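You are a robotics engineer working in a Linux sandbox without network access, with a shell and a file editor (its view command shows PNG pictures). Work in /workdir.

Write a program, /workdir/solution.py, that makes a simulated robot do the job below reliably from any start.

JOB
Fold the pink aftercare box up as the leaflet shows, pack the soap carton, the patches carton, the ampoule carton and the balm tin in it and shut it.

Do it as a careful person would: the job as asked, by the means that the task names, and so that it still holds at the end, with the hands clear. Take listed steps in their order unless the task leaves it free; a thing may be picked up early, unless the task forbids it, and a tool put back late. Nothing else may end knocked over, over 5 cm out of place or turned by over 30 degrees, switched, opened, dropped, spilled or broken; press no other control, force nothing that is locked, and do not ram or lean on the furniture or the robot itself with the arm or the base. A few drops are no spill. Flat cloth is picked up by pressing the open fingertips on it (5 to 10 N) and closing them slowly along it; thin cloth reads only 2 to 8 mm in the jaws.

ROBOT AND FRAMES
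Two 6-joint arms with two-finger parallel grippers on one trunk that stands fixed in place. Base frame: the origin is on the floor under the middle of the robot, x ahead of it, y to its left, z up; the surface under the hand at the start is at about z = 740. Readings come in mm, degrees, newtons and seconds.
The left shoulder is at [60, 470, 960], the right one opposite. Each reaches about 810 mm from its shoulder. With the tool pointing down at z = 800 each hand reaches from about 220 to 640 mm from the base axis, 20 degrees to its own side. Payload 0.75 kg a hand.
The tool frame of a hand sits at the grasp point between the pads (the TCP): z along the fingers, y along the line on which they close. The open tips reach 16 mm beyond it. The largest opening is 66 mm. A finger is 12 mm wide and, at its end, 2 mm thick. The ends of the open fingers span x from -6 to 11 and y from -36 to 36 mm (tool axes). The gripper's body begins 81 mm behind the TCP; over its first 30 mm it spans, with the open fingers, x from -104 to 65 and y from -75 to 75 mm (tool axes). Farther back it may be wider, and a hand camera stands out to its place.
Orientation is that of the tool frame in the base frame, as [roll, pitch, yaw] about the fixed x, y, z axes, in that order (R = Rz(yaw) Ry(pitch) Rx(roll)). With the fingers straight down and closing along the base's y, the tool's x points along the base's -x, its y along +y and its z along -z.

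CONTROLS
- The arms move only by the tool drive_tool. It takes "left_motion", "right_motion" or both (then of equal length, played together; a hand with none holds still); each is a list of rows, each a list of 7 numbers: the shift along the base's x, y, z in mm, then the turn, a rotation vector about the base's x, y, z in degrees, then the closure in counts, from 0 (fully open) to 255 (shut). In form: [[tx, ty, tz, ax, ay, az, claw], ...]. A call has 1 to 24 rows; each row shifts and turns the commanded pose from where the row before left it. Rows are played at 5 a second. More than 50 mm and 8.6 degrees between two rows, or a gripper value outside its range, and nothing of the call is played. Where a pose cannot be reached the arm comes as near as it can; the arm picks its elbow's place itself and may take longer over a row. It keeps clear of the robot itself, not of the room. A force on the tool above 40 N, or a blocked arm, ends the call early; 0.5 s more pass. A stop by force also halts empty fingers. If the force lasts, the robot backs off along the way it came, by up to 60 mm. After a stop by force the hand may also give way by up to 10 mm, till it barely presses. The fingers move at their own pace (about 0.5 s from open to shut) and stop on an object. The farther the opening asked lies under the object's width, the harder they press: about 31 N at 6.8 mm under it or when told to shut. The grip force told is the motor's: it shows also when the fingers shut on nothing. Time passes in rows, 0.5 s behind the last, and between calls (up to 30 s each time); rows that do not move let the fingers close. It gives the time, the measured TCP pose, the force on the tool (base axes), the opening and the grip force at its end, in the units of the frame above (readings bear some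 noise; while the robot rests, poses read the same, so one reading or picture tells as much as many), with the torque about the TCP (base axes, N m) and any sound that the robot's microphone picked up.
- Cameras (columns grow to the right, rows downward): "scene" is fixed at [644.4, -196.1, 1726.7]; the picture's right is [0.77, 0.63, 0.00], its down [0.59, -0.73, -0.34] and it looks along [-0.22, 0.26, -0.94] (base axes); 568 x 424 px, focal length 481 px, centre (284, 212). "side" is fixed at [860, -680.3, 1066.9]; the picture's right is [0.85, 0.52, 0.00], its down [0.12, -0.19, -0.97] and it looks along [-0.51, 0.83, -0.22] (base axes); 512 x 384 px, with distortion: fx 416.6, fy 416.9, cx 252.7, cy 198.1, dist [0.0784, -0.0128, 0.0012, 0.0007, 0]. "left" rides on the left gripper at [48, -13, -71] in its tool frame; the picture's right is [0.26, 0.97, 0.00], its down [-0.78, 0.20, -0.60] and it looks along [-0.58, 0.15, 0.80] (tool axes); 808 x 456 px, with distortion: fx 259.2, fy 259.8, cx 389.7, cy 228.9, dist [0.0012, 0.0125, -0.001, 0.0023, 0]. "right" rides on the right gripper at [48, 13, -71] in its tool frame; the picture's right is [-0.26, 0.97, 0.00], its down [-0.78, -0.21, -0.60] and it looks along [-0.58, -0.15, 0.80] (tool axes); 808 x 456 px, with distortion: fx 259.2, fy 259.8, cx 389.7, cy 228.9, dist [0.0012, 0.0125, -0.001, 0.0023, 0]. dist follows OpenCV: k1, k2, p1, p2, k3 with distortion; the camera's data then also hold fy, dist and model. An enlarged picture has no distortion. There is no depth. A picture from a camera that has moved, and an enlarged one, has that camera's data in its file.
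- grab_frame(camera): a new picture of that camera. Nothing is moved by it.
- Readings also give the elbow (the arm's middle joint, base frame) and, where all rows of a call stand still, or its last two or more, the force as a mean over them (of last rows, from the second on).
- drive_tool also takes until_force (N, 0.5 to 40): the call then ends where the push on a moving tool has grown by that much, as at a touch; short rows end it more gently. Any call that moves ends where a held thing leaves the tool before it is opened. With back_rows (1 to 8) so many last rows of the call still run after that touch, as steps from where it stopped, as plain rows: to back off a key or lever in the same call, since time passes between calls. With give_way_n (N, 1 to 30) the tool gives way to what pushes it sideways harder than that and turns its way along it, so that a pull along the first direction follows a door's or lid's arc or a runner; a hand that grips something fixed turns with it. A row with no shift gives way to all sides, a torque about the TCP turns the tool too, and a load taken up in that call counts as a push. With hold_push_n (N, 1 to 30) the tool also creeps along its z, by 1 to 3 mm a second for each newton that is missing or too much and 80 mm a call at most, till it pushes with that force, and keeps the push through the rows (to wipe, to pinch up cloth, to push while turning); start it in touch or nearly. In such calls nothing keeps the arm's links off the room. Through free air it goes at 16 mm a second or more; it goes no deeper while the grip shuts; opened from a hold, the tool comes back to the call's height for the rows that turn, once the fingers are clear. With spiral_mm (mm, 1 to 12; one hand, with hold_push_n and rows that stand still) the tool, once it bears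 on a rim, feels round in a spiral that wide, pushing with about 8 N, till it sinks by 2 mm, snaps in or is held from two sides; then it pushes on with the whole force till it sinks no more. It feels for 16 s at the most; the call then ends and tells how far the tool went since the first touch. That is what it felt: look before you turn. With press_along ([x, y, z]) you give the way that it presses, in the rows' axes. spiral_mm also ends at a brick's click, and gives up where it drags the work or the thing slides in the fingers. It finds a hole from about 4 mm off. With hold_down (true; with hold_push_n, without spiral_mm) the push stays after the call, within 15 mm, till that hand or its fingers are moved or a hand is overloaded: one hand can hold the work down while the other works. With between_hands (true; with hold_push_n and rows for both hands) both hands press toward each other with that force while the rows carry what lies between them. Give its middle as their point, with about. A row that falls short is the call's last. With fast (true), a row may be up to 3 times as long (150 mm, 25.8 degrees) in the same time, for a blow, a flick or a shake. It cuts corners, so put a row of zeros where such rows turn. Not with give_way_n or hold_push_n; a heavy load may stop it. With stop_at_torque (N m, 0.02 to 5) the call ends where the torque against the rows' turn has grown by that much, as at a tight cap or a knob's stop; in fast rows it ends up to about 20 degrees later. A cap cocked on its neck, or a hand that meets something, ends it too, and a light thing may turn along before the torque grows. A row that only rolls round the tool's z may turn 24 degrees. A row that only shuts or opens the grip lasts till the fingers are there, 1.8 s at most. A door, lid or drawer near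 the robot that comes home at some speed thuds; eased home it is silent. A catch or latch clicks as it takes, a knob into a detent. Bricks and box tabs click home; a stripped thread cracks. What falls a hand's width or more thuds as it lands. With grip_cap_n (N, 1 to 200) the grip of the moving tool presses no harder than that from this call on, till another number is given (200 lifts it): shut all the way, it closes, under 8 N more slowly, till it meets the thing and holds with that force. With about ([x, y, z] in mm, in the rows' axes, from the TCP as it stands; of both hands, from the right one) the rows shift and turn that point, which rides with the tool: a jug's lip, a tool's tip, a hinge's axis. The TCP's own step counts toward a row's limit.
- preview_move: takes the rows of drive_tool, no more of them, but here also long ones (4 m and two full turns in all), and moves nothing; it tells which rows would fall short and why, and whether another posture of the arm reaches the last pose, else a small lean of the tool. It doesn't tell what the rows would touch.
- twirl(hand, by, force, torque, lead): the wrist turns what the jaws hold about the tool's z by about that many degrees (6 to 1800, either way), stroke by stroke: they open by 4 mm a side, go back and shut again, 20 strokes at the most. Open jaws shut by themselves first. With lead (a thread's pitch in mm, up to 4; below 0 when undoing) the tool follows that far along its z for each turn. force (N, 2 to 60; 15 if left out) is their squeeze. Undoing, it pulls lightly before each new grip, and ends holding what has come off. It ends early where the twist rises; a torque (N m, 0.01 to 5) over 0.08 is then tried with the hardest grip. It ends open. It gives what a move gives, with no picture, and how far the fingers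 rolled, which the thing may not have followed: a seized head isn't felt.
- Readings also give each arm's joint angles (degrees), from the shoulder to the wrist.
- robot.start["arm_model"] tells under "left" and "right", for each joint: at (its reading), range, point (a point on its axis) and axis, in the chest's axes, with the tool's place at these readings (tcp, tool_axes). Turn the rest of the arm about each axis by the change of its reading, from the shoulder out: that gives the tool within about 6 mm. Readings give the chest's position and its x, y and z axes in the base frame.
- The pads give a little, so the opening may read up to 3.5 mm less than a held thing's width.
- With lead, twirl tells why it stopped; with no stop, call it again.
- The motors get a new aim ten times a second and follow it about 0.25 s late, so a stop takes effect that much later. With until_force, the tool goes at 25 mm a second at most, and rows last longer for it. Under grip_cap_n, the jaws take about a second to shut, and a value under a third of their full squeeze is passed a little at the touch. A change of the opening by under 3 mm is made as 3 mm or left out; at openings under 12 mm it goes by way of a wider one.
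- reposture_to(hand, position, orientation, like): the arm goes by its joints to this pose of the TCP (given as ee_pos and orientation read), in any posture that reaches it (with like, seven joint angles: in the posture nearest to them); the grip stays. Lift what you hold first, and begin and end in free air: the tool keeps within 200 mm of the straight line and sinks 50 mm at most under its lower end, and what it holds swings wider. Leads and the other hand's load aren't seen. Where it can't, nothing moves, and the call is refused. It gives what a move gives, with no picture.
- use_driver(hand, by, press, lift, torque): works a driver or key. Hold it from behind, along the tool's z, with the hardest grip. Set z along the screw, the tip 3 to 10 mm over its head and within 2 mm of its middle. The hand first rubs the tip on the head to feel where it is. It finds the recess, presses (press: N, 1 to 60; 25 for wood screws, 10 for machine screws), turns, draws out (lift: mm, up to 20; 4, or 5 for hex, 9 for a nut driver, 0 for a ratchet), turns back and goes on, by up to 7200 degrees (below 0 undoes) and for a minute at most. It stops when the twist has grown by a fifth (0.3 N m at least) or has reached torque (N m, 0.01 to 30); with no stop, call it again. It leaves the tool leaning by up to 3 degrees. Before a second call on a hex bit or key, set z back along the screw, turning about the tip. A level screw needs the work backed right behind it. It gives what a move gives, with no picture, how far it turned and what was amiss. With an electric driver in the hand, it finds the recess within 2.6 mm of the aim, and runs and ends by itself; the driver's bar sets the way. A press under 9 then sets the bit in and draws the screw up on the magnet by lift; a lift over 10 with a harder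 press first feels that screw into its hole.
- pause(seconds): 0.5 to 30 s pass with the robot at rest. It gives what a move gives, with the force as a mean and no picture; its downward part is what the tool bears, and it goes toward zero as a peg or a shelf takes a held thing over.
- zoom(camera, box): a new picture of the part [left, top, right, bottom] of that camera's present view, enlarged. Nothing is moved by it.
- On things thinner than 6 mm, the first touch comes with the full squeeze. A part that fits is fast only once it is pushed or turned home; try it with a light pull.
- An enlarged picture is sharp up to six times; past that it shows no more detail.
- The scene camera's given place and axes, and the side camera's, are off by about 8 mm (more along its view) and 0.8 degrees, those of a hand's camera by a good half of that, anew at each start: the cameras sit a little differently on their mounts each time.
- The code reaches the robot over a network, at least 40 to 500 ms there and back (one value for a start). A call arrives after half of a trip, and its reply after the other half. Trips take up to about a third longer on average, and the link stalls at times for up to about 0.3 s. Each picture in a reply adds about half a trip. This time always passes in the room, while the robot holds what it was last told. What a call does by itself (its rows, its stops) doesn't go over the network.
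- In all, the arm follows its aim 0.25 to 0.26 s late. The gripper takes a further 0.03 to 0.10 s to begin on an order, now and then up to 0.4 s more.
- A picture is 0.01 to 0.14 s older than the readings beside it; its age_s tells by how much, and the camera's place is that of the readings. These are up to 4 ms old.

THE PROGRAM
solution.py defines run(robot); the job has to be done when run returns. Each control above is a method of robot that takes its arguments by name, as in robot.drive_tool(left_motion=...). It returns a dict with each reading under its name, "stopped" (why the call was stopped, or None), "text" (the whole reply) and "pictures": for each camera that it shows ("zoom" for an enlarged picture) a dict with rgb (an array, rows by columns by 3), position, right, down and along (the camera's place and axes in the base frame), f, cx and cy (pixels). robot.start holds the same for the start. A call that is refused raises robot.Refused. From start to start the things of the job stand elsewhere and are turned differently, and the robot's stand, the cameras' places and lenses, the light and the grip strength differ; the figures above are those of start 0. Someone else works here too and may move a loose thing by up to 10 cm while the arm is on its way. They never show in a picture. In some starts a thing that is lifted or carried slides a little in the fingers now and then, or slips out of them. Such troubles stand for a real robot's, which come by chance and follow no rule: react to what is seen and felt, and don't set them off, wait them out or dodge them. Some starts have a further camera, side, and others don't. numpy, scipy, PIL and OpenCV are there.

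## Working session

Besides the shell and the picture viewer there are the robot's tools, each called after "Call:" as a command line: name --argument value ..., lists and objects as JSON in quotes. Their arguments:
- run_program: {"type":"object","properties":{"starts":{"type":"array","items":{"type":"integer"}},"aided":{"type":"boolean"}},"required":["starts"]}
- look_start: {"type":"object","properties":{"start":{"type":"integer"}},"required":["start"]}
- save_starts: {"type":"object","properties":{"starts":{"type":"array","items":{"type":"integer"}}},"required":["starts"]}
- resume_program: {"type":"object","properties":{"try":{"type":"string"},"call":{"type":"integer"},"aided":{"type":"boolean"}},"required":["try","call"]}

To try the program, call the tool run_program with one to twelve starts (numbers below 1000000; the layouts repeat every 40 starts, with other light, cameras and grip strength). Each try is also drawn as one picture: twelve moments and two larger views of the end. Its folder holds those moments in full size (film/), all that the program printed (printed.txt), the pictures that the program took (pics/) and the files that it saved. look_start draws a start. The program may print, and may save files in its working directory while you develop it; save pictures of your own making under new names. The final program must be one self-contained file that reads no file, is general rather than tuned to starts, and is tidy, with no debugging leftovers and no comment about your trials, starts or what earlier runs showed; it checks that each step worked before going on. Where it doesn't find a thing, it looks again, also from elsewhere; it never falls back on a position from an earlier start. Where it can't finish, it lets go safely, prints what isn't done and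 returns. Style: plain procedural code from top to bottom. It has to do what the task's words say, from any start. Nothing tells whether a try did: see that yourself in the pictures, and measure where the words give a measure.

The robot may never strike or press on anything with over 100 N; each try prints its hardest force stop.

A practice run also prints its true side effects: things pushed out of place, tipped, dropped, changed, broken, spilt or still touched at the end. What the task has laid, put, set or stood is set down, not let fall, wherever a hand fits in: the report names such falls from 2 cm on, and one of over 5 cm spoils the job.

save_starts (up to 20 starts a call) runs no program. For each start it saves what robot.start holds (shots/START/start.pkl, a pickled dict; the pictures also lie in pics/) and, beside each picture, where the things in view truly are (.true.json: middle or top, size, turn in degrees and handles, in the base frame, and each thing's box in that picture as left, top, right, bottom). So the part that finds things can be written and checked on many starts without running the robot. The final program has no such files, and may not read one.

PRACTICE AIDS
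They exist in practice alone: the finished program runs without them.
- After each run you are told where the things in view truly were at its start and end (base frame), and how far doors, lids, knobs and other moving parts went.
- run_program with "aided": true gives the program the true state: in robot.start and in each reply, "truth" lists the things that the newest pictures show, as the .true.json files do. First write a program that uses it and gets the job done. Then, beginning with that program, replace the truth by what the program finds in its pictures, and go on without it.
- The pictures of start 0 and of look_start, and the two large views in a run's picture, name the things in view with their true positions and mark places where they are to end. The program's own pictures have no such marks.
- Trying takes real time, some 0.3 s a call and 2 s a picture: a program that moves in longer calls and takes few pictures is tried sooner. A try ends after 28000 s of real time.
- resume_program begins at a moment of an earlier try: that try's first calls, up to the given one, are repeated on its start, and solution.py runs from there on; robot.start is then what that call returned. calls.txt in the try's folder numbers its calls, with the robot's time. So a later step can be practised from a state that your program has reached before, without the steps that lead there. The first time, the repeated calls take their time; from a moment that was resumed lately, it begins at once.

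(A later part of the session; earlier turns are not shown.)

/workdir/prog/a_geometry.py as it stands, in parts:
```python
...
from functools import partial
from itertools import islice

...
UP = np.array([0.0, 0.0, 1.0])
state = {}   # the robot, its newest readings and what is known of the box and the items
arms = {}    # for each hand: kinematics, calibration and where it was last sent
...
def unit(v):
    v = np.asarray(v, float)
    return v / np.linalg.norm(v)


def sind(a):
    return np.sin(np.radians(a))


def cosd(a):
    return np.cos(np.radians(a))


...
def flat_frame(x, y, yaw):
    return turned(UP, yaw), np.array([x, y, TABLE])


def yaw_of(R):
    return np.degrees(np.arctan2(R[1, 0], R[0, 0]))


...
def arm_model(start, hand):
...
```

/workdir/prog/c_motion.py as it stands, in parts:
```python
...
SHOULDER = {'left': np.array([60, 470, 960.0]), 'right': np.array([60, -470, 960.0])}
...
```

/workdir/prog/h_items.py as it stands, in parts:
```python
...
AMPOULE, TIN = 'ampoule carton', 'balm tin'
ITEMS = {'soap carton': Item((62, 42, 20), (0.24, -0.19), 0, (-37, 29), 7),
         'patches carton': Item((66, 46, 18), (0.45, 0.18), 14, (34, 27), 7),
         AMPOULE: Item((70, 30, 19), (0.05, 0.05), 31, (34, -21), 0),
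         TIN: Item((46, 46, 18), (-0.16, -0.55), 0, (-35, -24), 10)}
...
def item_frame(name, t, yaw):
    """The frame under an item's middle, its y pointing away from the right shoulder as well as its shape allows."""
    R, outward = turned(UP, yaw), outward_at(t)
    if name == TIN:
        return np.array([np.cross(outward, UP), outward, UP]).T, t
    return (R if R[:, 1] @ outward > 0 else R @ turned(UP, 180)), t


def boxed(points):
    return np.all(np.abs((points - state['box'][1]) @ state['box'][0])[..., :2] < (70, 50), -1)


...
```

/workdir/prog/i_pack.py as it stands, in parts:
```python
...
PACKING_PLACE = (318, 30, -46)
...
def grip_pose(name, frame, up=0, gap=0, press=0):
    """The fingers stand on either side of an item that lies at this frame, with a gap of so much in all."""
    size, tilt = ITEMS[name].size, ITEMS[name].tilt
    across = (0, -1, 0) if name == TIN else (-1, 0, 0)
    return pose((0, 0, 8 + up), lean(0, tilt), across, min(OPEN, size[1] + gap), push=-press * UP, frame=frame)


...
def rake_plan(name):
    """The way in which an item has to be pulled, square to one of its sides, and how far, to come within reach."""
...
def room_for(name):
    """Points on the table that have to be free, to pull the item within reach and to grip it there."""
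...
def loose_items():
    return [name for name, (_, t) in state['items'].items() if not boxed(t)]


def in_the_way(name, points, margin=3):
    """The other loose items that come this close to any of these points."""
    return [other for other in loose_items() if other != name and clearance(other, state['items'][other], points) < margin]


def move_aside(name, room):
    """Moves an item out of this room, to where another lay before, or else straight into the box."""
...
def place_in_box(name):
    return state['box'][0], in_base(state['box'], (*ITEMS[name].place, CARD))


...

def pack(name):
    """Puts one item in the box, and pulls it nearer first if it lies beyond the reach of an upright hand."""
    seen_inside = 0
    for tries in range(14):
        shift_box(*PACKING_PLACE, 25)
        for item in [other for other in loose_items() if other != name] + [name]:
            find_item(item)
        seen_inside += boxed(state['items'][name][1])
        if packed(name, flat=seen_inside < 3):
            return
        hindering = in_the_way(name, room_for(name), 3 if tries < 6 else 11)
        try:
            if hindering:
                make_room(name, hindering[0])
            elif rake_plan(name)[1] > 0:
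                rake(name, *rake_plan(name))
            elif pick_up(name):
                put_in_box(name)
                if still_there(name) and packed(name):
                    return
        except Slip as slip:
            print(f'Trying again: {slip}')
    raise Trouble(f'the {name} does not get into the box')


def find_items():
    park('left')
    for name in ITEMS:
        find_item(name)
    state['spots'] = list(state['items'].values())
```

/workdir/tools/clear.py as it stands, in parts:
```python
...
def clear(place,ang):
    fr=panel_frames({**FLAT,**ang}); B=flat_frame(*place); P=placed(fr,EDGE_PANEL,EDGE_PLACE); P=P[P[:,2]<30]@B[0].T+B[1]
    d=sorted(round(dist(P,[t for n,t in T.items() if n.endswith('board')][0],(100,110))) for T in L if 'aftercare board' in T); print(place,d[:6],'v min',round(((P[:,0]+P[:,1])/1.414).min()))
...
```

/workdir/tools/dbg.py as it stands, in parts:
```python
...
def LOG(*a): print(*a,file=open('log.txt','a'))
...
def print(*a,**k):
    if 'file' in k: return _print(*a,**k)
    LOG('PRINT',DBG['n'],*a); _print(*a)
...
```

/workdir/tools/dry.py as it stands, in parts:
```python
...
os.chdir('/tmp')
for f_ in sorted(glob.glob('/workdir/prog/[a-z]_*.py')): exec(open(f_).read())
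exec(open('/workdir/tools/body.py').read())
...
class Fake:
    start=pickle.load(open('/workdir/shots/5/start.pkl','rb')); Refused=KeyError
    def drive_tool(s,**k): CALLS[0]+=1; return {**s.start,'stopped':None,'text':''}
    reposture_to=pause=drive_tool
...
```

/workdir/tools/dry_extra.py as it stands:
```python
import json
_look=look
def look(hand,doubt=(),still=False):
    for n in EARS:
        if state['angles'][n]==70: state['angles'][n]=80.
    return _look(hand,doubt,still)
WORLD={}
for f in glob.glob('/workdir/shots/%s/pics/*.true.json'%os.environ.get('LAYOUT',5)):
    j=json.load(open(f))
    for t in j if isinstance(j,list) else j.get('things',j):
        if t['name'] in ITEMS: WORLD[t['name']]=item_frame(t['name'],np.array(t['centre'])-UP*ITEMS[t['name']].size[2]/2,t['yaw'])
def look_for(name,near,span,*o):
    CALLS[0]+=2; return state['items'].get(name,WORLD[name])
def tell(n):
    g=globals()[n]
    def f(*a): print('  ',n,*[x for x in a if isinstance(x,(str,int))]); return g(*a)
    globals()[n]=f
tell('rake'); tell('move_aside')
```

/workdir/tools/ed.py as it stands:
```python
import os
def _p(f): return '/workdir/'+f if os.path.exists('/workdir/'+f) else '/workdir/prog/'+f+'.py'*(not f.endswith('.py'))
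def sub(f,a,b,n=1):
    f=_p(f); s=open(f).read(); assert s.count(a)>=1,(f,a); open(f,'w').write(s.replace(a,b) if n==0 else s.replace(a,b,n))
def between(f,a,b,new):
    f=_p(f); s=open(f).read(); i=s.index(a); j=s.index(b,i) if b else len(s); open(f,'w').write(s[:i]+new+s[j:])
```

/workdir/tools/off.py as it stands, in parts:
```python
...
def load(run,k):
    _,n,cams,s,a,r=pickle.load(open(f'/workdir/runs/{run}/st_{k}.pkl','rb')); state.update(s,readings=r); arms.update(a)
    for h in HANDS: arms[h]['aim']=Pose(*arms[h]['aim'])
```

```bash
cd /workdir && python - <<'E'
exec(open('/workdir/tools/ed.py').read())
sub('a_geometry','from itertools import islice','from itertools import islice, product')
E
LAYOUT=33 timeout 550 python tools/dry.py 294 146 -65; cat prog/h_items.py; ls runs/096_start94 runs/096_start94/film; cat runs/096_start94/printed.txt
```

```text
fold the left side up 97 slide_blank<arrange<fold_flat r lim1=7
fold the front ears in 206 fold_ear<fold_front_ears r plat=6
roll the front wall in 633 lift_front<fold_front r table=12
crease the wings 767 bend_panel<fold_flat<fold_wings l table=12
fold the back wall up 837 push_lid_up<raise_back l table=9
   move_aside balm tin
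   rake patches carton 100
pack the patches carton 961 travel<item_views<see_item r fly=2 | rake<f<pack r lim1=0
   move_aside balm tin
   rake ampoule carton 115
pack the ampoule carton 1015 rake<f<pack r lim1=2
pack the balm tin 1035 set_down<put_in_box<pack r plat=10
shut the lid 1099 swing_lid_over<shut_lid l body=1
calls 1099


# ---------------------------------------------------------------- seeing the items

# size; hue of the sides (logs of green over red and of blue over green) beyond that of the grey
# fingers; how far across the top has that hue too; place in the box; lean of the hand that holds it
Item = namedtuple('Item', 'size hue band place tilt')
AMPOULE, TIN = 'ampoule carton', 'balm tin'
ITEMS = {'soap carton': Item((62, 42, 20), (0.24, -0.19), 0, (-37, 29), 7),
         'patches carton': Item((66, 46, 18), (0.45, 0.18), 14, (34, 27), 7),
         AMPOULE: Item((70, 30, 19), (0.05, 0.05), 31, (34, -21), 0),
         TIN: Item((46, 46, 18), (-0.16, -0.55), 0, (-35, -24), 10)}
BOARD = 8.0   # the thickness of the board on which the items are laid out


def outward_at(point):
    return unit((point - SHOULDER['right']) * (1, 1, 0))


def item_frame(name, t, yaw):
    """The frame under an item's middle, its y pointing away from the right shoulder as well as its shape allows."""
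    R, outward = turned(UP, yaw), outward_at(t)
    if name == TIN:
        return np.array([np.cross(outward, UP), outward, UP]).T, t
    return (R if R[:, 1] @ outward > 0 else R @ turned(UP, 180)), t


def boxed(points):
    return np.all(np.abs((points - state['box'][1]) @ state['box'][0])[..., :2] < (70, 50), -1)


def item_edges(name):
    """Points along the borders of an item's faces, from its middle; its rounded edges make it look a little smaller.

    For each: its place, the way into the face, the face's normal, whether the face is dark, and whether the next one is.
    """
    size, band = np.array(ITEMS[name].size) / 2 - (0.45, 0.45, 0.2), ITEMS[name].band
    up, edges = size * UP, []
    if name == TIN:
        for out in (np.array([cosd(a), sind(a), 0]) for a in range(0, 360, 15)):
            edges += [(21.8 * out - up, UP, out, True, False), (19.8 * out + up, -out, UP, False, True),
                      (22.5 * out + up, -out, UP, True, True)]
    else:
        for out in (np.array([cosd(a), sind(a), 0]) for a in range(0, 360, 90)):
            along = np.cross(UP, out)
            middle, half = out * size, np.abs(along) @ size
            for point in np.linspace(middle - (half - 4) * along, middle + (half - 4) * along, int(half / 4)):
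                dark = point[1] + size[1] < band
                edges += [(point - up, UP, out, True, False), (point + up, -UP, out, True, dark),
                          (point + up, -out, UP, dark, True)]
            edges += [(middle + end * half * along + level * up, -end * along, out, True, True)
                      for end in (1, -1) for level in (-0.4, 0.4)]
    return [np.array(column) for column in zip(*edges)]


ITEM_EDGES = {name: item_edges(name) for name in ITEMS}


def item_maps(view, name):
    """Maps of the picture: the channel in which the item's sides are darkest, blue, and how like them each pixel is."""
    red, green, blue = np.moveaxis(cv2.GaussianBlur(view['rgb'].astype(np.float32), (0, 0), 0.7) + 1, 2, 0)
    hue = cv2.GaussianBlur(np.log(np.dstack([green / red, blue / green])), (0, 0), 0.8)
    fingers = cv2.dilate(view['clear'], np.ones((25, 25), np.uint8)) < 0.5
    hue -= np.median(hue[fingers & (green <= np.percentile(green[fingers], 75))], 0)
    shade = blue if name == TIN else red
    bright = cv2.blur(cv2.dilate(cv2.blur(green, (5, 5)), np.ones((41, 41), np.uint8)), (31, 31))
    like = np.clip(2 - np.linalg.norm((hue - ITEMS[name].hue) * (1, 0.6), axis=2) / 0.1, 0, 1)
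    dark = np.clip(((0.57 if name == AMPOULE else 0.75) - shade / bright) / 0.15, 0, 1)
    return shade / bright, blue / bright, like * dark * view['clear']


def item_match(view, maps, name, poses, step, thin=1):
    """How well the item's edges show at each pose (middle, roll, pitch, yaw), this many mm to either side of them.

    Returns the sum of the matches, the most it could be, and the part of it that has the item's colour.
    """
    shade, blue, like = maps
    point, inward, normal, dark, next_dark = (column[::thin] for column in ITEM_EDGES[name])
    turns = view['R'].T @ Rotation.from_euler('xyz', poses[:, 3:], degrees=True).as_matrix()
    point, inward, normal = ((vectors @ turns.transpose(0, 2, 1)).reshape(-1, 3) for vectors in (point, inward, normal))
    point += np.repeat((poses[:, :3] - view['t']) @ view['R'], len(dark), 0)
    dark, next_dark, distance = np.tile(dark, len(poses)), np.tile(next_dark, len(poses)), np.linalg.norm(point, axis=1)
    weight = np.clip((-(point * normal).sum(1) / distance - 0.1) / 0.15, 0, 1) * np.where(dark, 1, 0.7)
    weight *= 1 - (dark & next_dark) * np.clip((point * inward).sum(1) / distance / 0.05, 0, 1)
    use, match, coloured = weight > 0, np.zeros(len(weight)), np.zeros(len(weight))
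    pixels, inside, across = edge_normals(view, point[use], np.cross(inward[use], normal[use]), inward[use])
    across *= (view['f'] / distance[use])[:, None]
    within, beyond = pixels + step * across, pixels - step * across
    weight[use] *= inside & (sample(view['clear'], within) > 0.99) & (sample(view['clear'], beyond) > 0.99)
    darker = np.tanh((sample(shade, beyond) - sample(shade, within)) / 0.25)
    paler = np.tanh((sample(blue, within) - sample(blue, beyond)) / 0.12)
    likeness = np.maximum(*(sample(like, pixels + depth * across) for depth in (1.7, 4))) if step > 1 else 1
    match[use] = np.where(dark[use], darker * (0.3 + 0.7 * likeness) - 0.3 * (1 - likeness), paler)
    # within the box, whatever is not pink is an item
    on_pink = np.clip((sample(view['pink'], beyond) - sample(view['pink'], within) - 0.08) / 0.2, 0, 1)
    match[use] += on_pink * (1 - match[use]) * np.repeat(boxed(poses[:, :3]), len(use) // len(poses))[use]
    coloured[use] = dark[use] * darker * likeness
    return [(weight * part).reshape(len(poses), -1).sum(1) for part in (match, 1, coloured)]


def fit_item(view, name, near, span):
    """The pose, this far round a point, at which the item shows best, and how well it matches there."""
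    def scores(poses, step, thin=1):
        match, most, _ = item_match(view, maps, name, poses, step, thin)
        bottom = poses[:, 2] - ITEMS[name].size[2] / 2
        unlikely = (0.3 * np.maximum(min(near[2], TABLE + BOARD) - 2 - bottom, 0)
                    + np.where(boxed(poses[:, :3]), 0.1, 0.6) * np.maximum(bottom - TABLE - BOARD, 0))
        return match - 0.15 * most - 0.15 * np.hypot(poses[:, 3], poses[:, 4]) - unlikely

    maps, level = item_maps(view, name), TABLE + BOARD / 2 + ITEMS[name].size[2] / 2
    offsets = np.arange(-span, span + 1, 3)
    places = np.array([(near[0] + x, near[1] + y, level + 1) for x in offsets for y in offsets])
    pixels, inside = to_pixels(view, (places - view['t']) @ view['R'])
    colour = sample(cv2.GaussianBlur(maps[2], (0, 0), view['f'] * 22 / np.linalg.norm(near - view['t'])), pixels)
    for other, (_, t) in state['items'].items():
        if other != name and span > 6:
            colour -= np.linalg.norm((places - t)[:, :2], axis=1) < 22
    # the tin has nearly the colour of the table, so it is tried at many more places
    places = places[np.argsort(-(colour + 0.01) * inside)[:9000 if name == TIN else 900]]
    yaws = [0] if name == TIN else range(0, 360 if 0 < ITEMS[name].band < 30 else 180, 9)
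    poses = np.array([(*place, 0, 0, yaw) for yaw in yaws for place in places])
    score = np.concatenate([scores(part, 2.2, 2) for part in np.array_split(poses, len(yaws))])
    # the best poses are varied at random, less and less, and the best of those kept
    random = np.random.default_rng(0)
    for spread, step in zip(np.geomspace(2, 0.3, 9), (2, 2, 1.6, 1.6, 1.3, 1.3, 0.9, 0.9, 0.9)):
        poses = np.repeat(poses[np.argsort(-score)[:12]], 40, 0)
        change = spread * random.normal(size=poses.shape) * (0.8, 0.8, 2, 1.5, 1.5, 1.5) * (random.random(poses.shape) < 0.6)
        sight = poses[:, :3] - view['t']
        change[:, :2] += change[:, 2:3] * sight[:, :2] / sight[:, 2:]
        poses = poses + change
        score = scores(poses, step)
    best = poses[np.argsort(-score)[:12]].mean(0, keepdims=True)
    return best[0], *np.ravel(item_match(view, maps, name, best, 1.5))


def has_moved(name, t):
    return name not in state['items'] or np.linalg.norm((state['items'][name][1] - t)[:2]) > 10


def look_for(name, near, span):
    """The frame at which the right hand's camera sees an item, this far round a point, or None."""
    wait(0.5)
    view = hand_view('right')
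    fit, match, most, coloured = fit_item(view, name, near, span)
    if match < max(8, 0.3 * most):
        return None
    rivals = [fit_item(view, other, fit[:3], 6) for other in ITEMS if other != name and has_moved(name, fit[:3])]
    if any(rival[1] + rival[3] > match + coloured for rival in rivals):
        return None
    return item_frame(name, fit[:3] - UP * ITEMS[name].size[2] / 2, fit[5])


def still_there(name):
    """Looks from where the hand is whether an item lies where it was last seen, and refines its place."""
    frame = look_for(name, state['items'][name][1], 42)
    if frame is None or has_moved(name, frame[1]):
        return False
    state['items'][name] = frame
    return True
runs/096_start94:
calls.txt
film
film.png
pics
printed.txt
solution.py

runs/096_start94/film:
00_0s.png
01_52s.png
02_139s.png
03_224s.png
04_350s.png
05_674s.png
06_833s.png
07_1146s.png
08_1416s.png
09_1743s.png
10_2376s.png
11_2504s.png
Could not pack the soap carton: the soap carton does not get into the box
```

```bash
cd /workdir && ls runs/096_start94/pics | wc -l; ls runs/096_start94/pics | grep png | tr '\n' ' ' | cut -c1-3000; cat tools/sheet.py; grep -c . runs/096_start94/calls.txt
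```

```text
456
000_left.png 000_right.png 000_scene.png 000_side.png 006_left.png 009_left.png 013_left.png 017_left.png 022_left.png 026_left.png 033_right.png 037_right.png 040_right.png 044_right.png 048_right.png 053_left.png 064_left.png 069_left.png 085_left.png 1000_right.png 1003_right.png 1006_right.png 1009_right.png 1018_right.png 101_left.png 1021_right.png 1024_right.png 1028_right.png 1041_left.png 1045_right.png 1048_right.png 1051_right.png 1054_right.png 1057_right.png 1066_right.png 1069_right.png 1072_right.png 1075_right.png 1082_right.png 1085_right.png 1089_right.png 1092_right.png 1095_right.png 1104_right.png 1107_right.png 1110_right.png 1113_right.png 1120_right.png 1123_right.png 1126_right.png 1130_right.png 1133_right.png 1136_right.png 1141_right.png 1144_right.png 1147_right.png 1150_right.png 1153_right.png 1164_right.png 1167_right.png 1170_right.png 1173_right.png 1177_right.png 1183_right.png 1190_right.png 1194_right.png 1197_right.png 119_left.png 1200_right.png 1203_right.png 1209_right.png 1216_right.png 1220_right.png 1223_right.png 1226_right.png 1238_right.png 1241_right.png 1244_right.png 1253_right.png 1256_right.png 1259_right.png 1265_right.png 1272_right.png 1276_right.png 1279_right.png 1285_right.png 1292_right.png 1297_right.png 129_left.png 1309_right.png 1313_left.png 1325_right.png 132_left.png 1344_left.png 1348_right.png 1358_left.png 141_left.png 146_left.png 160_left.png 163_left.png 172_left.png 177_left.png 190_left.png 194_left.png 203_left.png 206_left.png 214_left.png 220_left.png 233_left.png 248_left.png 262_left.png 266_left.png 275_left.png 279_left.png 284_right.png 293_right.png 296_right.png 305_right.png 312_left.png 316_left.png 328_left.png 341_left.png 353_left.png 356_left.png 365_left.png 369_left.png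 374_right.png 384_right.png 406_left.png 432_right.png 436_right.png 444_left.png 453_left.png 456_left.png 464_left.png 471_left.png 485_right.png 497_left.png 500_left.png 512_left.png 529_left.png 541_left.png 545_right.png 557_left.png 560_left.png 572_left.png 586_left.png 602_right.png 614_left.png 617_left.png 628_left.png 631_left.png 644_left.png 656_left.png 667_left.png 672_right.png 677_left.png 687_left.png 696_left.png 706_left.png 713_right.png 725_right.png 729_right.png 733_right.png 738_right.png 742_right.png 746_right.png 750_right.png 754_right.png 758_right.png 761_right.png 764_right.png 767_right.png 770_right.png 776_right.png 779_right.png 782_right.png 785_right.png 790_right.png 793_right.png 802_right.png 805_right.png 808_right.png 812_right.png 816_right.png 820_right.png 827_right.png 830_right.png 833_right.png 837_right.png 842_right.png 846_right.png 852_right.png 855_right.png 858_right.png 861_right.png 868_right.png 871_right.png 874_right.png 877_right.png 884_right.png 887_right.png 890_right.png 893_right.png 896_right.png 906_right.png 909_right.png 912_right.png 915_right.png 922_right.png 925_right.png 928_right.png 931_right.png 934_right.png 943
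# sheet.py run n1 n2 ... (file numbers) -> /tmp/a.png
import cv2,numpy as np,glob,os,sys
d='/workdir/runs/'+sys.argv[1]; ims=[]; cols=3
for n in sys.argv[2:]:
    f=glob.glob(f'{d}/pics/{int(n):03d}_*.png')[0]
    im=cv2.resize(cv2.imread(f),(520,293)); cv2.putText(im,os.path.basename(f)[:-4],(5,20),0,.6,(0,0,255),2); ims.append(im)
while len(ims)%cols: ims.append(np.zeros_like(ims[0]))
cv2.imwrite('/tmp/a.png',np.vstack([np.hstack(ims[i:i+cols]) for i in range(0,len(ims),cols)]))
1287
```

```bash
cd /workdir && python tools/sheet.py 096_start94 725 776 785 790 793 802 827 852 884 922 1000 1072
```

```text
(no output)
```

View /tmp/a.png

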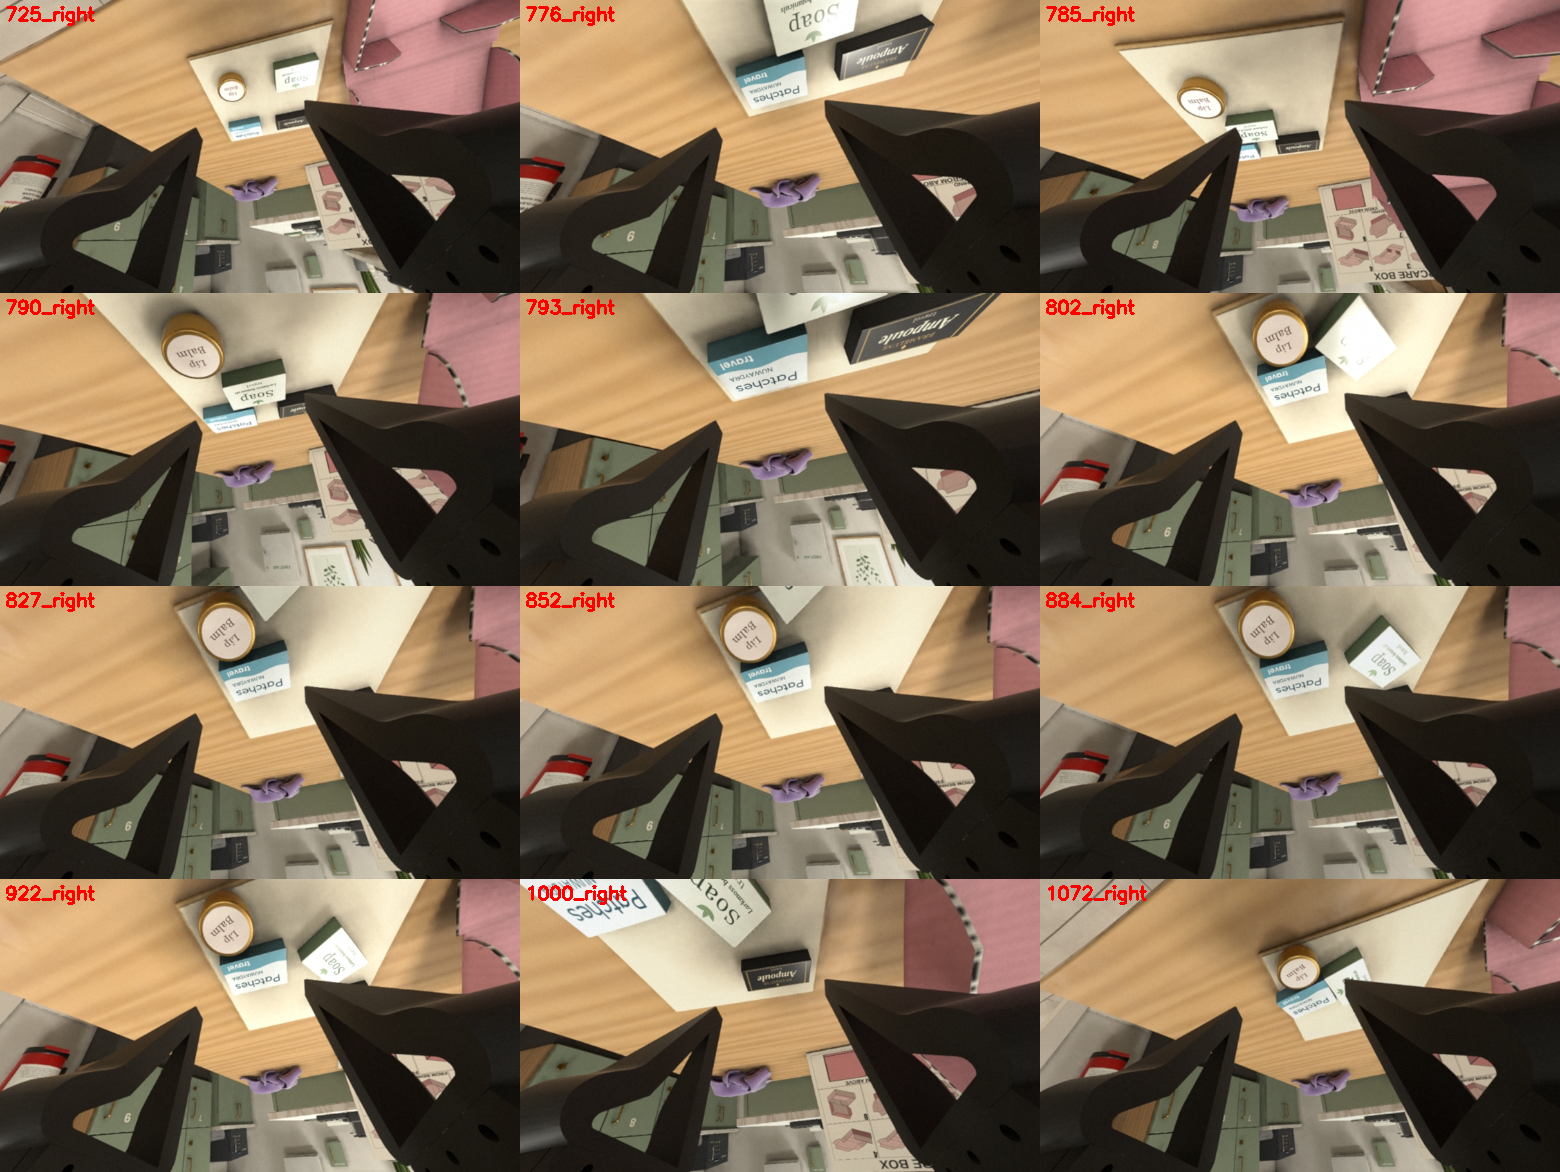

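```bash
cd /workdir && cat > tools/clutter.py <<'E'
# 2D test of the packing planner with one displaced item. usage: clutter.py N [variant.py] [show=K]
import sys,glob,json,pickle,numpy as np,collections
for f_ in sorted(glob.glob('/workdir/prog/[a-z]_*.py')): exec(open(f_).read())
for a in sys.argv[2:]:
    if a.endswith('.py'): exec(open(a).read())
SHOW=[int(a[5:]) for a in sys.argv if a.startswith('show=')]
st=pickle.load(open('/workdir/shots/5/start.pkl','rb')); arms['right']=dict(model=arm_model(st,'right'),holds=None)
state['box']=flat_frame(*PACKING_PLACE); _wr=within_reach; LIM={}
def wrist(t): return np.linalg.norm(t.p-221*t.R[:,2]-SHOULDER['right'])
for n in ITEMS:
    lo,hi=500,720
    for _ in range(8):
        m=(lo+hi)/2; t=SHOULDER['right']*(1,1,0)+m*unit((1,.8,0))+UP*748
        lo,hi=(m,hi) if _wr('right',grip_pose(n,item_frame(n,t,-45))) else (lo,m)
    LIM[n]=lo,wrist(grip_pose(n,item_frame(n,t,-45)))
print(LIM); WL=np.mean([v[1] for v in LIM.values()])
def within_reach(hand,t): return wrist(t)<WL
W={}; LOG=[]; FILM=[]
def rot(a): return np.array([[cosd(a),-sind(a)],[sind(a),cosd(a)]])
def outline(n):
    h=np.array(ITEMS[n].size[:2])/2
    P=np.array([(23*cosd(a),23*sind(a)) for a in range(0,360,12)]) if n==TIN else h*np.array([(1,1),(-1,1),(-1,-1),(1,-1)])
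    return P@rot(W[n][2]).T+W[n][:2]
def sdf(n,P):
    R=rot(W[n][2]); L=(P-W[n][:2])@R
    if n==TIN: d=np.linalg.norm(L,axis=1); return d-23,(L/d[:,None])@R.T
    q=np.abs(L)-np.array(ITEMS[n].size[:2])/2; k=q.argmax(1); N=np.zeros_like(L); N[np.arange(len(L)),k]=np.sign(L[np.arange(len(L)),k])
    return np.linalg.norm(np.maximum(q,0),axis=1)+np.minimum(q.max(1),0),N@R.T
def gap(a,b): return min(sdf(a,outline(b))[0].min(),sdf(b,outline(a))[0].min())
def cr(a,b): return a[0]*b[1]-a[1]*b[0]
def push(n,way,far):
    for _ in range(int(far/2)):
        old={k:v.copy() for k,v in W.items()}; W[n][:2]+=2*way[:2]
        for it in range(6):
            hit=False
            for a in W:
                for b in W:
                    if a==b or np.linalg.norm(W[a][:2]-W[b][:2])>82: continue
                    P=outline(b); d,N=sdf(a,P); i=d.argmin()
                    if d[i]>-0.05: continue
                    hit=True; p,nn=P[i],N[i]; tt=np.array([-nn[1],nn[0]])
                    def mob(k,u): return 0.001 if k==n else 1+cr(p-W[k][:2],u)**2/22**2
                    def moved(k): r=p-W[k][:2]; return W[k][:2]-old[k][:2]+np.radians(W[k][2]-old[k][2])*np.array([-r[1],r[0]])
                    l=-d[i]/(mob(a,nn)+mob(b,nn)); s=np.clip(-(moved(b)-moved(a))@tt/(mob(a,tt)+mob(b,tt)),-.4*l,.4*l); J=l*nn+s*tt
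                    for k,sg in ((a,-1),(b,1)):
                        if k!=n: W[k]+=sg*np.r_[J,np.degrees(cr(p-W[k][:2],J)/22**2)]
            if not hit: break
    W[n][2]+=rng.normal()*far/25
def blocked(n,P): return any(sdf(k,np.array(P)[:,:2])[0].min()<0 for k in W if k!=n)
def log(s): LOG.append(s); FILM.append((s,{k:outline(k) for k in W}))
def shift_box(*a): pass
def go(*a,**k): pass
def rise(*a): pass
def travel(*a): pass
def find_item(n):
    if n in W: state['items'][n]=item_frame(n,np.r_[W[n][:2]+rng.normal(size=2),748],W[n][2]+rng.normal())
def still_there(n):
    if n==VICTIM[0]:
        VICTIM[0]=None; home=W[n].copy()
        for _ in range(300):
            a=rng.uniform(0,360); W[n]=home+np.r_[rng.uniform(40,100)*rot(a)[:,0],rng.normal()*TURN]
            if np.all(np.abs((outline(n)-BC)@rot(BY))<(100,110)) and all(gap(n,k)>4 for k in W if k!=n): log('moved '+n[:4]); return False
        W[n]=home
    find_item(n); return True
def pick_up(n):
    if not still_there(n): return False
    R,t=state['items'][n]
    if blocked(n,[t+R@(x,s*(ITEMS[n].size[1]/2+y),0) for x in(-7,0,7) for y in(8,14) for s in(1,-1)]): log('pickfail '+n[:4]); return False
    arms['right']['holds']=n; return True
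def set_down(frame):
    n=arms['right']['holds']; arms['right']['holds']=None; state['items'][n]=frame
    if boxed(frame[1]): del W[n]; log('BOX '+n[:4])
    else: W[n]=np.r_[frame[1][:2],yaw_of(frame[0])]; log('aside '+n[:4]+' ONTOP'*any(gap(n,k)<0 for k in W if k!=n))
def put_in_box(n): set_down(place_in_box(n))
def rake(n,way,pull):
    if not still_there(n): return
    R,t=state['items'][n]; depth=35 if n==TIN else np.abs(way@R)@ITEMS[n].size
    if blocked(n,[t-way*(depth/2+d)+np.cross(UP,way)*s for s in(12,-12) for d in(8,15)]): log('rakefail '+n[:4]); return
    push(n,way,pull); log('rake '+n[:4]); state['items'][n]=R,t+pull*way
_shove=shove
def shove(n,*a):
    global off_aim,reaching_pose
    tips=[]; t0=state['items'][n][1]; keep=reaching_pose
    def reaching_pose(h,tip,*a,**k): tips.append(tip)
    def off_aim(h): return UP*9*blocked(n,[tips[-1]+7*np.array([cosd(a),sind(a),0]) for a in range(0,360,60)])
    _shove(n,*a); reaching_pose=keep; d=state['items'][n][1]-t0
    if np.linalg.norm(d)>3: push(n,unit(d),np.linalg.norm(d)); log('shove '+n[:4])
    else: log('shovefail '+n[:4])
res=collections.Counter(); bad=[]
for K in SHOW or range(int(sys.argv[1])):
    rng=np.random.default_rng(K); W.clear(); LOG.clear(); FILM.clear(); TURN=(0,0,20)[K%3]
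    for f in glob.glob('/workdir/shots/%d/pics/*.true.json'%(K%40)):
        for t in json.load(open(f))['things']:
            if t['name'] in ITEMS: W[t['name']]=np.array([*t['centre'][:2],t['yaw']])
    BC=np.mean([w[:2] for w in W.values()],0); BY=W[AMPOULE][2]; VICTIM=[list(ITEMS)[rng.choice([0,0,0,0,1,2,3])] if 'calm' not in sys.argv else None]; state['items']={}
    for n in ITEMS: find_item(n)
    state['spots']=list(state['items'].values()); ok=True
    for n in ITEMS:
        for tr in range(3):
            try: pack(n); break
            except Trouble: log('TROUBLE')
        else: ok=False; break
    order=[l[4:] for l in LOG if l[:3]=='BOX']; off=any(np.any(np.abs((o.mean(0)-BC)@rot(BY))>(100,110)) for _,F in FILM for o in F.values())
    res.update(n=1,fail=not ok,order=order!=[n[:4] for n in ITEMS],off=off,acts=len(LOG),long=len(LOG)>16,**{k:any(k in l for l in LOG) for k in('rakefail','pickfail','shove','shovefail','ONTOP')})
    if not ok or len(LOG)>16: bad.append((K,len(LOG),ok))
    if SHOW:
        print(K,LOG); ims=[]
        for s,F in FILM[:20]:
            im=np.full((330,330,3),255,np.uint8); px=lambda P:np.round((P-BC)@rot(BY)*(1,-1)+165).astype(np.int32)
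            cv2.rectangle(im,(65,55),(265,275),(180,180,180)); cv2.circle(im,tuple(int(v) for v in px(SHOULDER['right'][:2])),int(LIM['soap carton'][0]),(200,200,255))
            for k,o in F.items(): cv2.polylines(im,[px(o)],True,(0,0,0)); cv2.putText(im,k[:3],tuple(int(v) for v in px(o.mean(0))-(14,-4)),0,.5,(0,0,0))
            cv2.putText(im,s,(5,20),0,.6,(0,0,255)); ims.append(im)
        while len(ims)%5: ims.append(ims[0]*0)
        cv2.imwrite('/tmp/a.png',np.vstack([np.hstack(ims[i:i+5]) for i in range(0,len(ims),5)]))
print({k:int(v) for k,v in res.items()}); print(bad)
E
time python tools/clutter.py 40 calm; time python tools/clutter.py 240
```

```text
{'soap carton': (615.15625, np.float64(588.6238808051296)), 'patches carton': (615.15625, np.float64(588.6238808051296)), 'ampoule carton': (589.375, np.float64(591.6105655698057)), 'balm tin': (622.890625, np.float64(586.4478961913067))}
{'n': 40, 'fail': 0, 'order': 0, 'off': 0, 'acts': 314, 'long': 0, 'rakefail': 0, 'pickfail': 0, 'shove': 0, 'shovefail': 0, 'ONTOP': 0}
[]
{'soap carton': (615.15625, np.float64(588.6238808051296)), 'patches carton': (615.15625, np.float64(588.6238808051296)), 'ampoule carton': (589.375, np.float64(591.6105655698057)), 'balm tin': (622.890625, np.float64(586.4478961913067))}
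{'n': 240, 'fail': 12, 'order': 40, 'off': 15, 'acts': 2675, 'long': 19, 'rakefail': 6, 'pickfail': 2, 'shove': 69, 'shovefail': 0, 'ONTOP': 0}
[(1, 26, True), (31, 33, True), (40, 45, False), (57, 45, False), (60, 45, False), (62, 45, False), (64, 24, True), (68, 45, False), (76, 45, False), (102, 45, False), (108, 27, True), (111, 45, False), (123, 37, True), (160, 43, True), (190, 45, False), (196, 45, False), (203, 21, True), (205, 45, False), (206, 45, False)]
real	0m2.968s
user	0m2.982s
sys	0m0.060s

real	0m21.515s
user	0m21.424s
sys	0m0.059s
```

```bash
cd /workdir && cat > /tmp/v1.py <<'E'
def make_room(name, hindering):
    room = room_for(name)
    for other in hindering:
        hindered = in_the_way(other, room_for(other))
        if not hindered:
            return rake(other, *rake_plan(other)) if rake_plan(other)[1] else move_aside(other, room)
        hindering += [third for third in hindered if third not in (name, *hindering)]
        room = np.vstack([room, room_for(other)])
    other = hindering[0]
    if rake_plan(name)[1] == 0:
        shove(name, other)
    else:
        pulled = max(name, other, key=lambda item: rake_plan(item)[1])
        rake(pulled, *rake_plan(pulled))
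import inspect
exec(open('/workdir/prog/i_pack.py').read().split('def pack(name):')[1].split('def find_items')[0].join(['def pack(name):','']).replace('hindering[0]','hindering'))
E
python tools/clutter.py 240 /tmp/v1.py; python tools/clutter.py 1 /tmp/v1.py show=40
```

```text
{'soap carton': (615.15625, np.float64(588.6238808051296)), 'patches carton': (615.15625, np.float64(588.6238808051296)), 'ampoule carton': (589.375, np.float64(591.6105655698057)), 'balm tin': (622.890625, np.float64(586.4478961913067))}
{'n': 240, 'fail': 8, 'order': 56, 'off': 13, 'acts': 2428, 'long': 11, 'rakefail': 0, 'pickfail': 1, 'shove': 58, 'shovefail': 1, 'ONTOP': 0}
[(40, 45, False), (57, 41, True), (62, 45, False), (68, 45, False), (102, 45, False), (108, 45, False), (111, 45, False), (123, 45, False), (160, 36, True), (190, 45, False), (203, 21, True)]
{'soap carton': (615.15625, np.float64(588.6238808051296)), 'patches carton': (615.15625, np.float64(588.6238808051296)), 'ampoule carton': (589.375, np.float64(591.6105655698057)), 'balm tin': (622.890625, np.float64(586.4478961913067))}
40 ['moved soap', 'rake ampo', 'shove soap', 'shove soap', 'shove soap', 'shove soap', 'shove soap', 'shove soap', 'shove soap', 'shove soap', 'shove soap', 'shove soap', 'shove soap', 'shove soap', 'TROUBLE', 'shove soap', 'shove soap', 'shove soap', 'shove soap', 'shove soap', 'shove soap', 'shove soap', 'shove soap', 'shove soap', 'shove soap', 'shove soap', 'shove soap', 'shove soap', 'shove soap', 'TROUBLE', 'shove soap', 'shove soap', 'shove soap', 'shove soap', 'shove soap', 'shove soap', 'shove soap', 'shove soap', 'shove soap', 'shove soap', 'shove soap', 'shove soap', 'shove soap', 'shove soap', 'TROUBLE']
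{'n': 1, 'fail': 1, 'order': 1, 'off': 1, 'acts': 45, 'long': 1, 'rakefail': 0, 'pickfail': 0, 'shove': 1, 'shovefail': 0, 'ONTOP': 0}
[(40, 45, False)]
```

View /tmp/a.png

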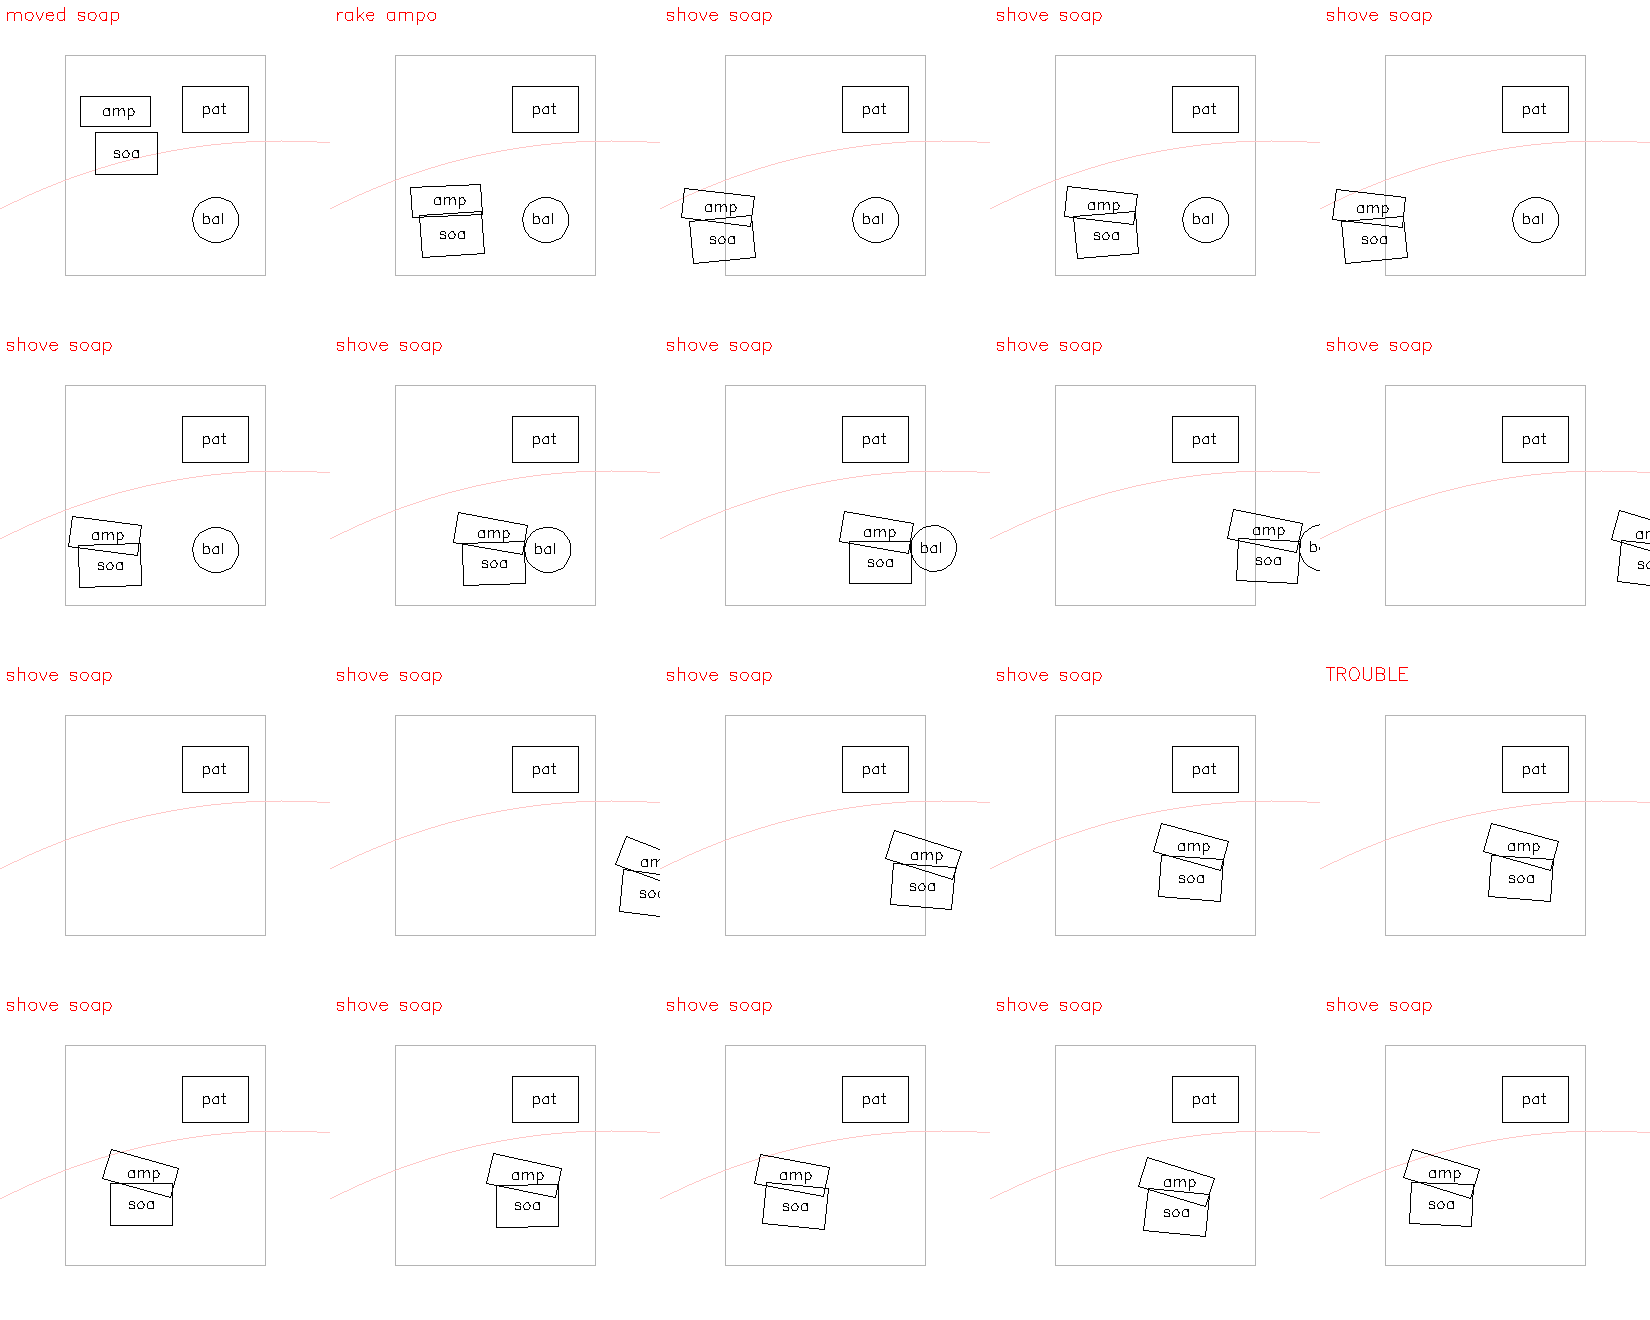

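```bash
cd /workdir && python - <<'E'
exec(open('/workdir/tools/ed.py').read())
between('tools/clutter.py',"                    P=outline(b); d,N=sdf(a,P)","                    def mob",'''                    d,p,nn=contact(a,b)
                    if d>-0.05 or b!=TIN and (a==TIN or contact(b,a)[0]>d): continue
                    hit=True; tt=np.array([-nn[1],nn[0]])
''')
sub('tools/clutter.py','l=-d[i]/','l=-d/')
sub('tools/clutter.py','def push(','''def contact(a,b):
    if TIN in (a,b): P=outline(b); d,N=sdf(a,P); i=d.argmin(); return d[i],P[i],unit(W[b][:2]-P[i])
    P=outline(b); R=rot(W[a][2]); h=np.array(ITEMS[a].size[:2])/2; L=(P-W[a][:2])@R
    d,k,s=max(((s*L[:,k]).min()-h[k],k,s) for k in(0,1) for s in(1,-1))
    return d,P[(s*L[:,k]).argmin()],s*R[:,k]
def push(''')
E
cat > /tmp/v2.py <<'E'
def make_room(name, hindering):
    for other in hindering + [third for third in loose_items() if third != name]:
        if in_the_way(other, room_for(other)):
            continue
        if rake_plan(other)[1] > 0:
            rake(other, *rake_plan(other))
        elif other in hindering:
            move_aside(other, room_for(name))
        elif pick_up(other):
            put_in_box(other)
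        return
    other = hindering[0]
    if rake_plan(name)[1] == 0:
        shove(name, other)
    else:
        pulled = max(name, other, key=lambda item: rake_plan(item)[1])
        rake(pulled, *rake_plan(pulled))
exec(open('/workdir/prog/i_pack.py').read().split('def pack(name):')[1].split('def find_items')[0].join(['def pack(name):','']).replace('hindering[0]','hindering'))
E
(python tools/clutter.py 480 > /tmp/o0 &  python tools/clutter.py 480 /tmp/v1.py >/tmp/o1; wait); python tools/clutter.py 480 /tmp/v2.py > /tmp/o2; tail -n2 /tmp/o[012]
```

```text
==> /tmp/o0 <==
{'n': 480, 'fail': 17, 'order': 101, 'off': 26, 'acts': 4992, 'long': 29, 'rakefail': 13, 'pickfail': 2, 'shove': 152, 'shovefail': 0, 'ONTOP': 0}
[(1, 26, True), (31, 24, True), (57, 45, False), (60, 45, False), (64, 26, True), (76, 45, False), (123, 37, True), (160, 43, True), (187, 20, True), (190, 45, False), (196, 45, False), (203, 21, True), (205, 45, False), (206, 45, False), (250, 45, False), (253, 46, False), (254, 45, False), (273, 45, False), (278, 42, True), (310, 45, False), (318, 45, False), (346, 45, False), (351, 22, True), (365, 45, False), (394, 24, True), (396, 46, False), (418, 22, True), (447, 23, True), (471, 45, False)]

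==> /tmp/o1 <==
{'n': 480, 'fail': 4, 'order': 129, 'off': 22, 'acts': 4369, 'long': 10, 'rakefail': 0, 'pickfail': 1, 'shove': 131, 'shovefail': 0, 'ONTOP': 0}
[(57, 41, True), (123, 45, False), (160, 36, True), (190, 45, False), (203, 21, True), (278, 23, True), (310, 45, False), (318, 45, False), (355, 35, True), (394, 24, True)]

==> /tmp/o2 <==
{'n': 480, 'fail': 1, 'order': 177, 'off': 10, 'acts': 4128, 'long': 2, 'rakefail': 0, 'pickfail': 0, 'shove': 122, 'shovefail': 0, 'ONTOP': 0}
[(63, 45, False), (203, 35, True)]
```

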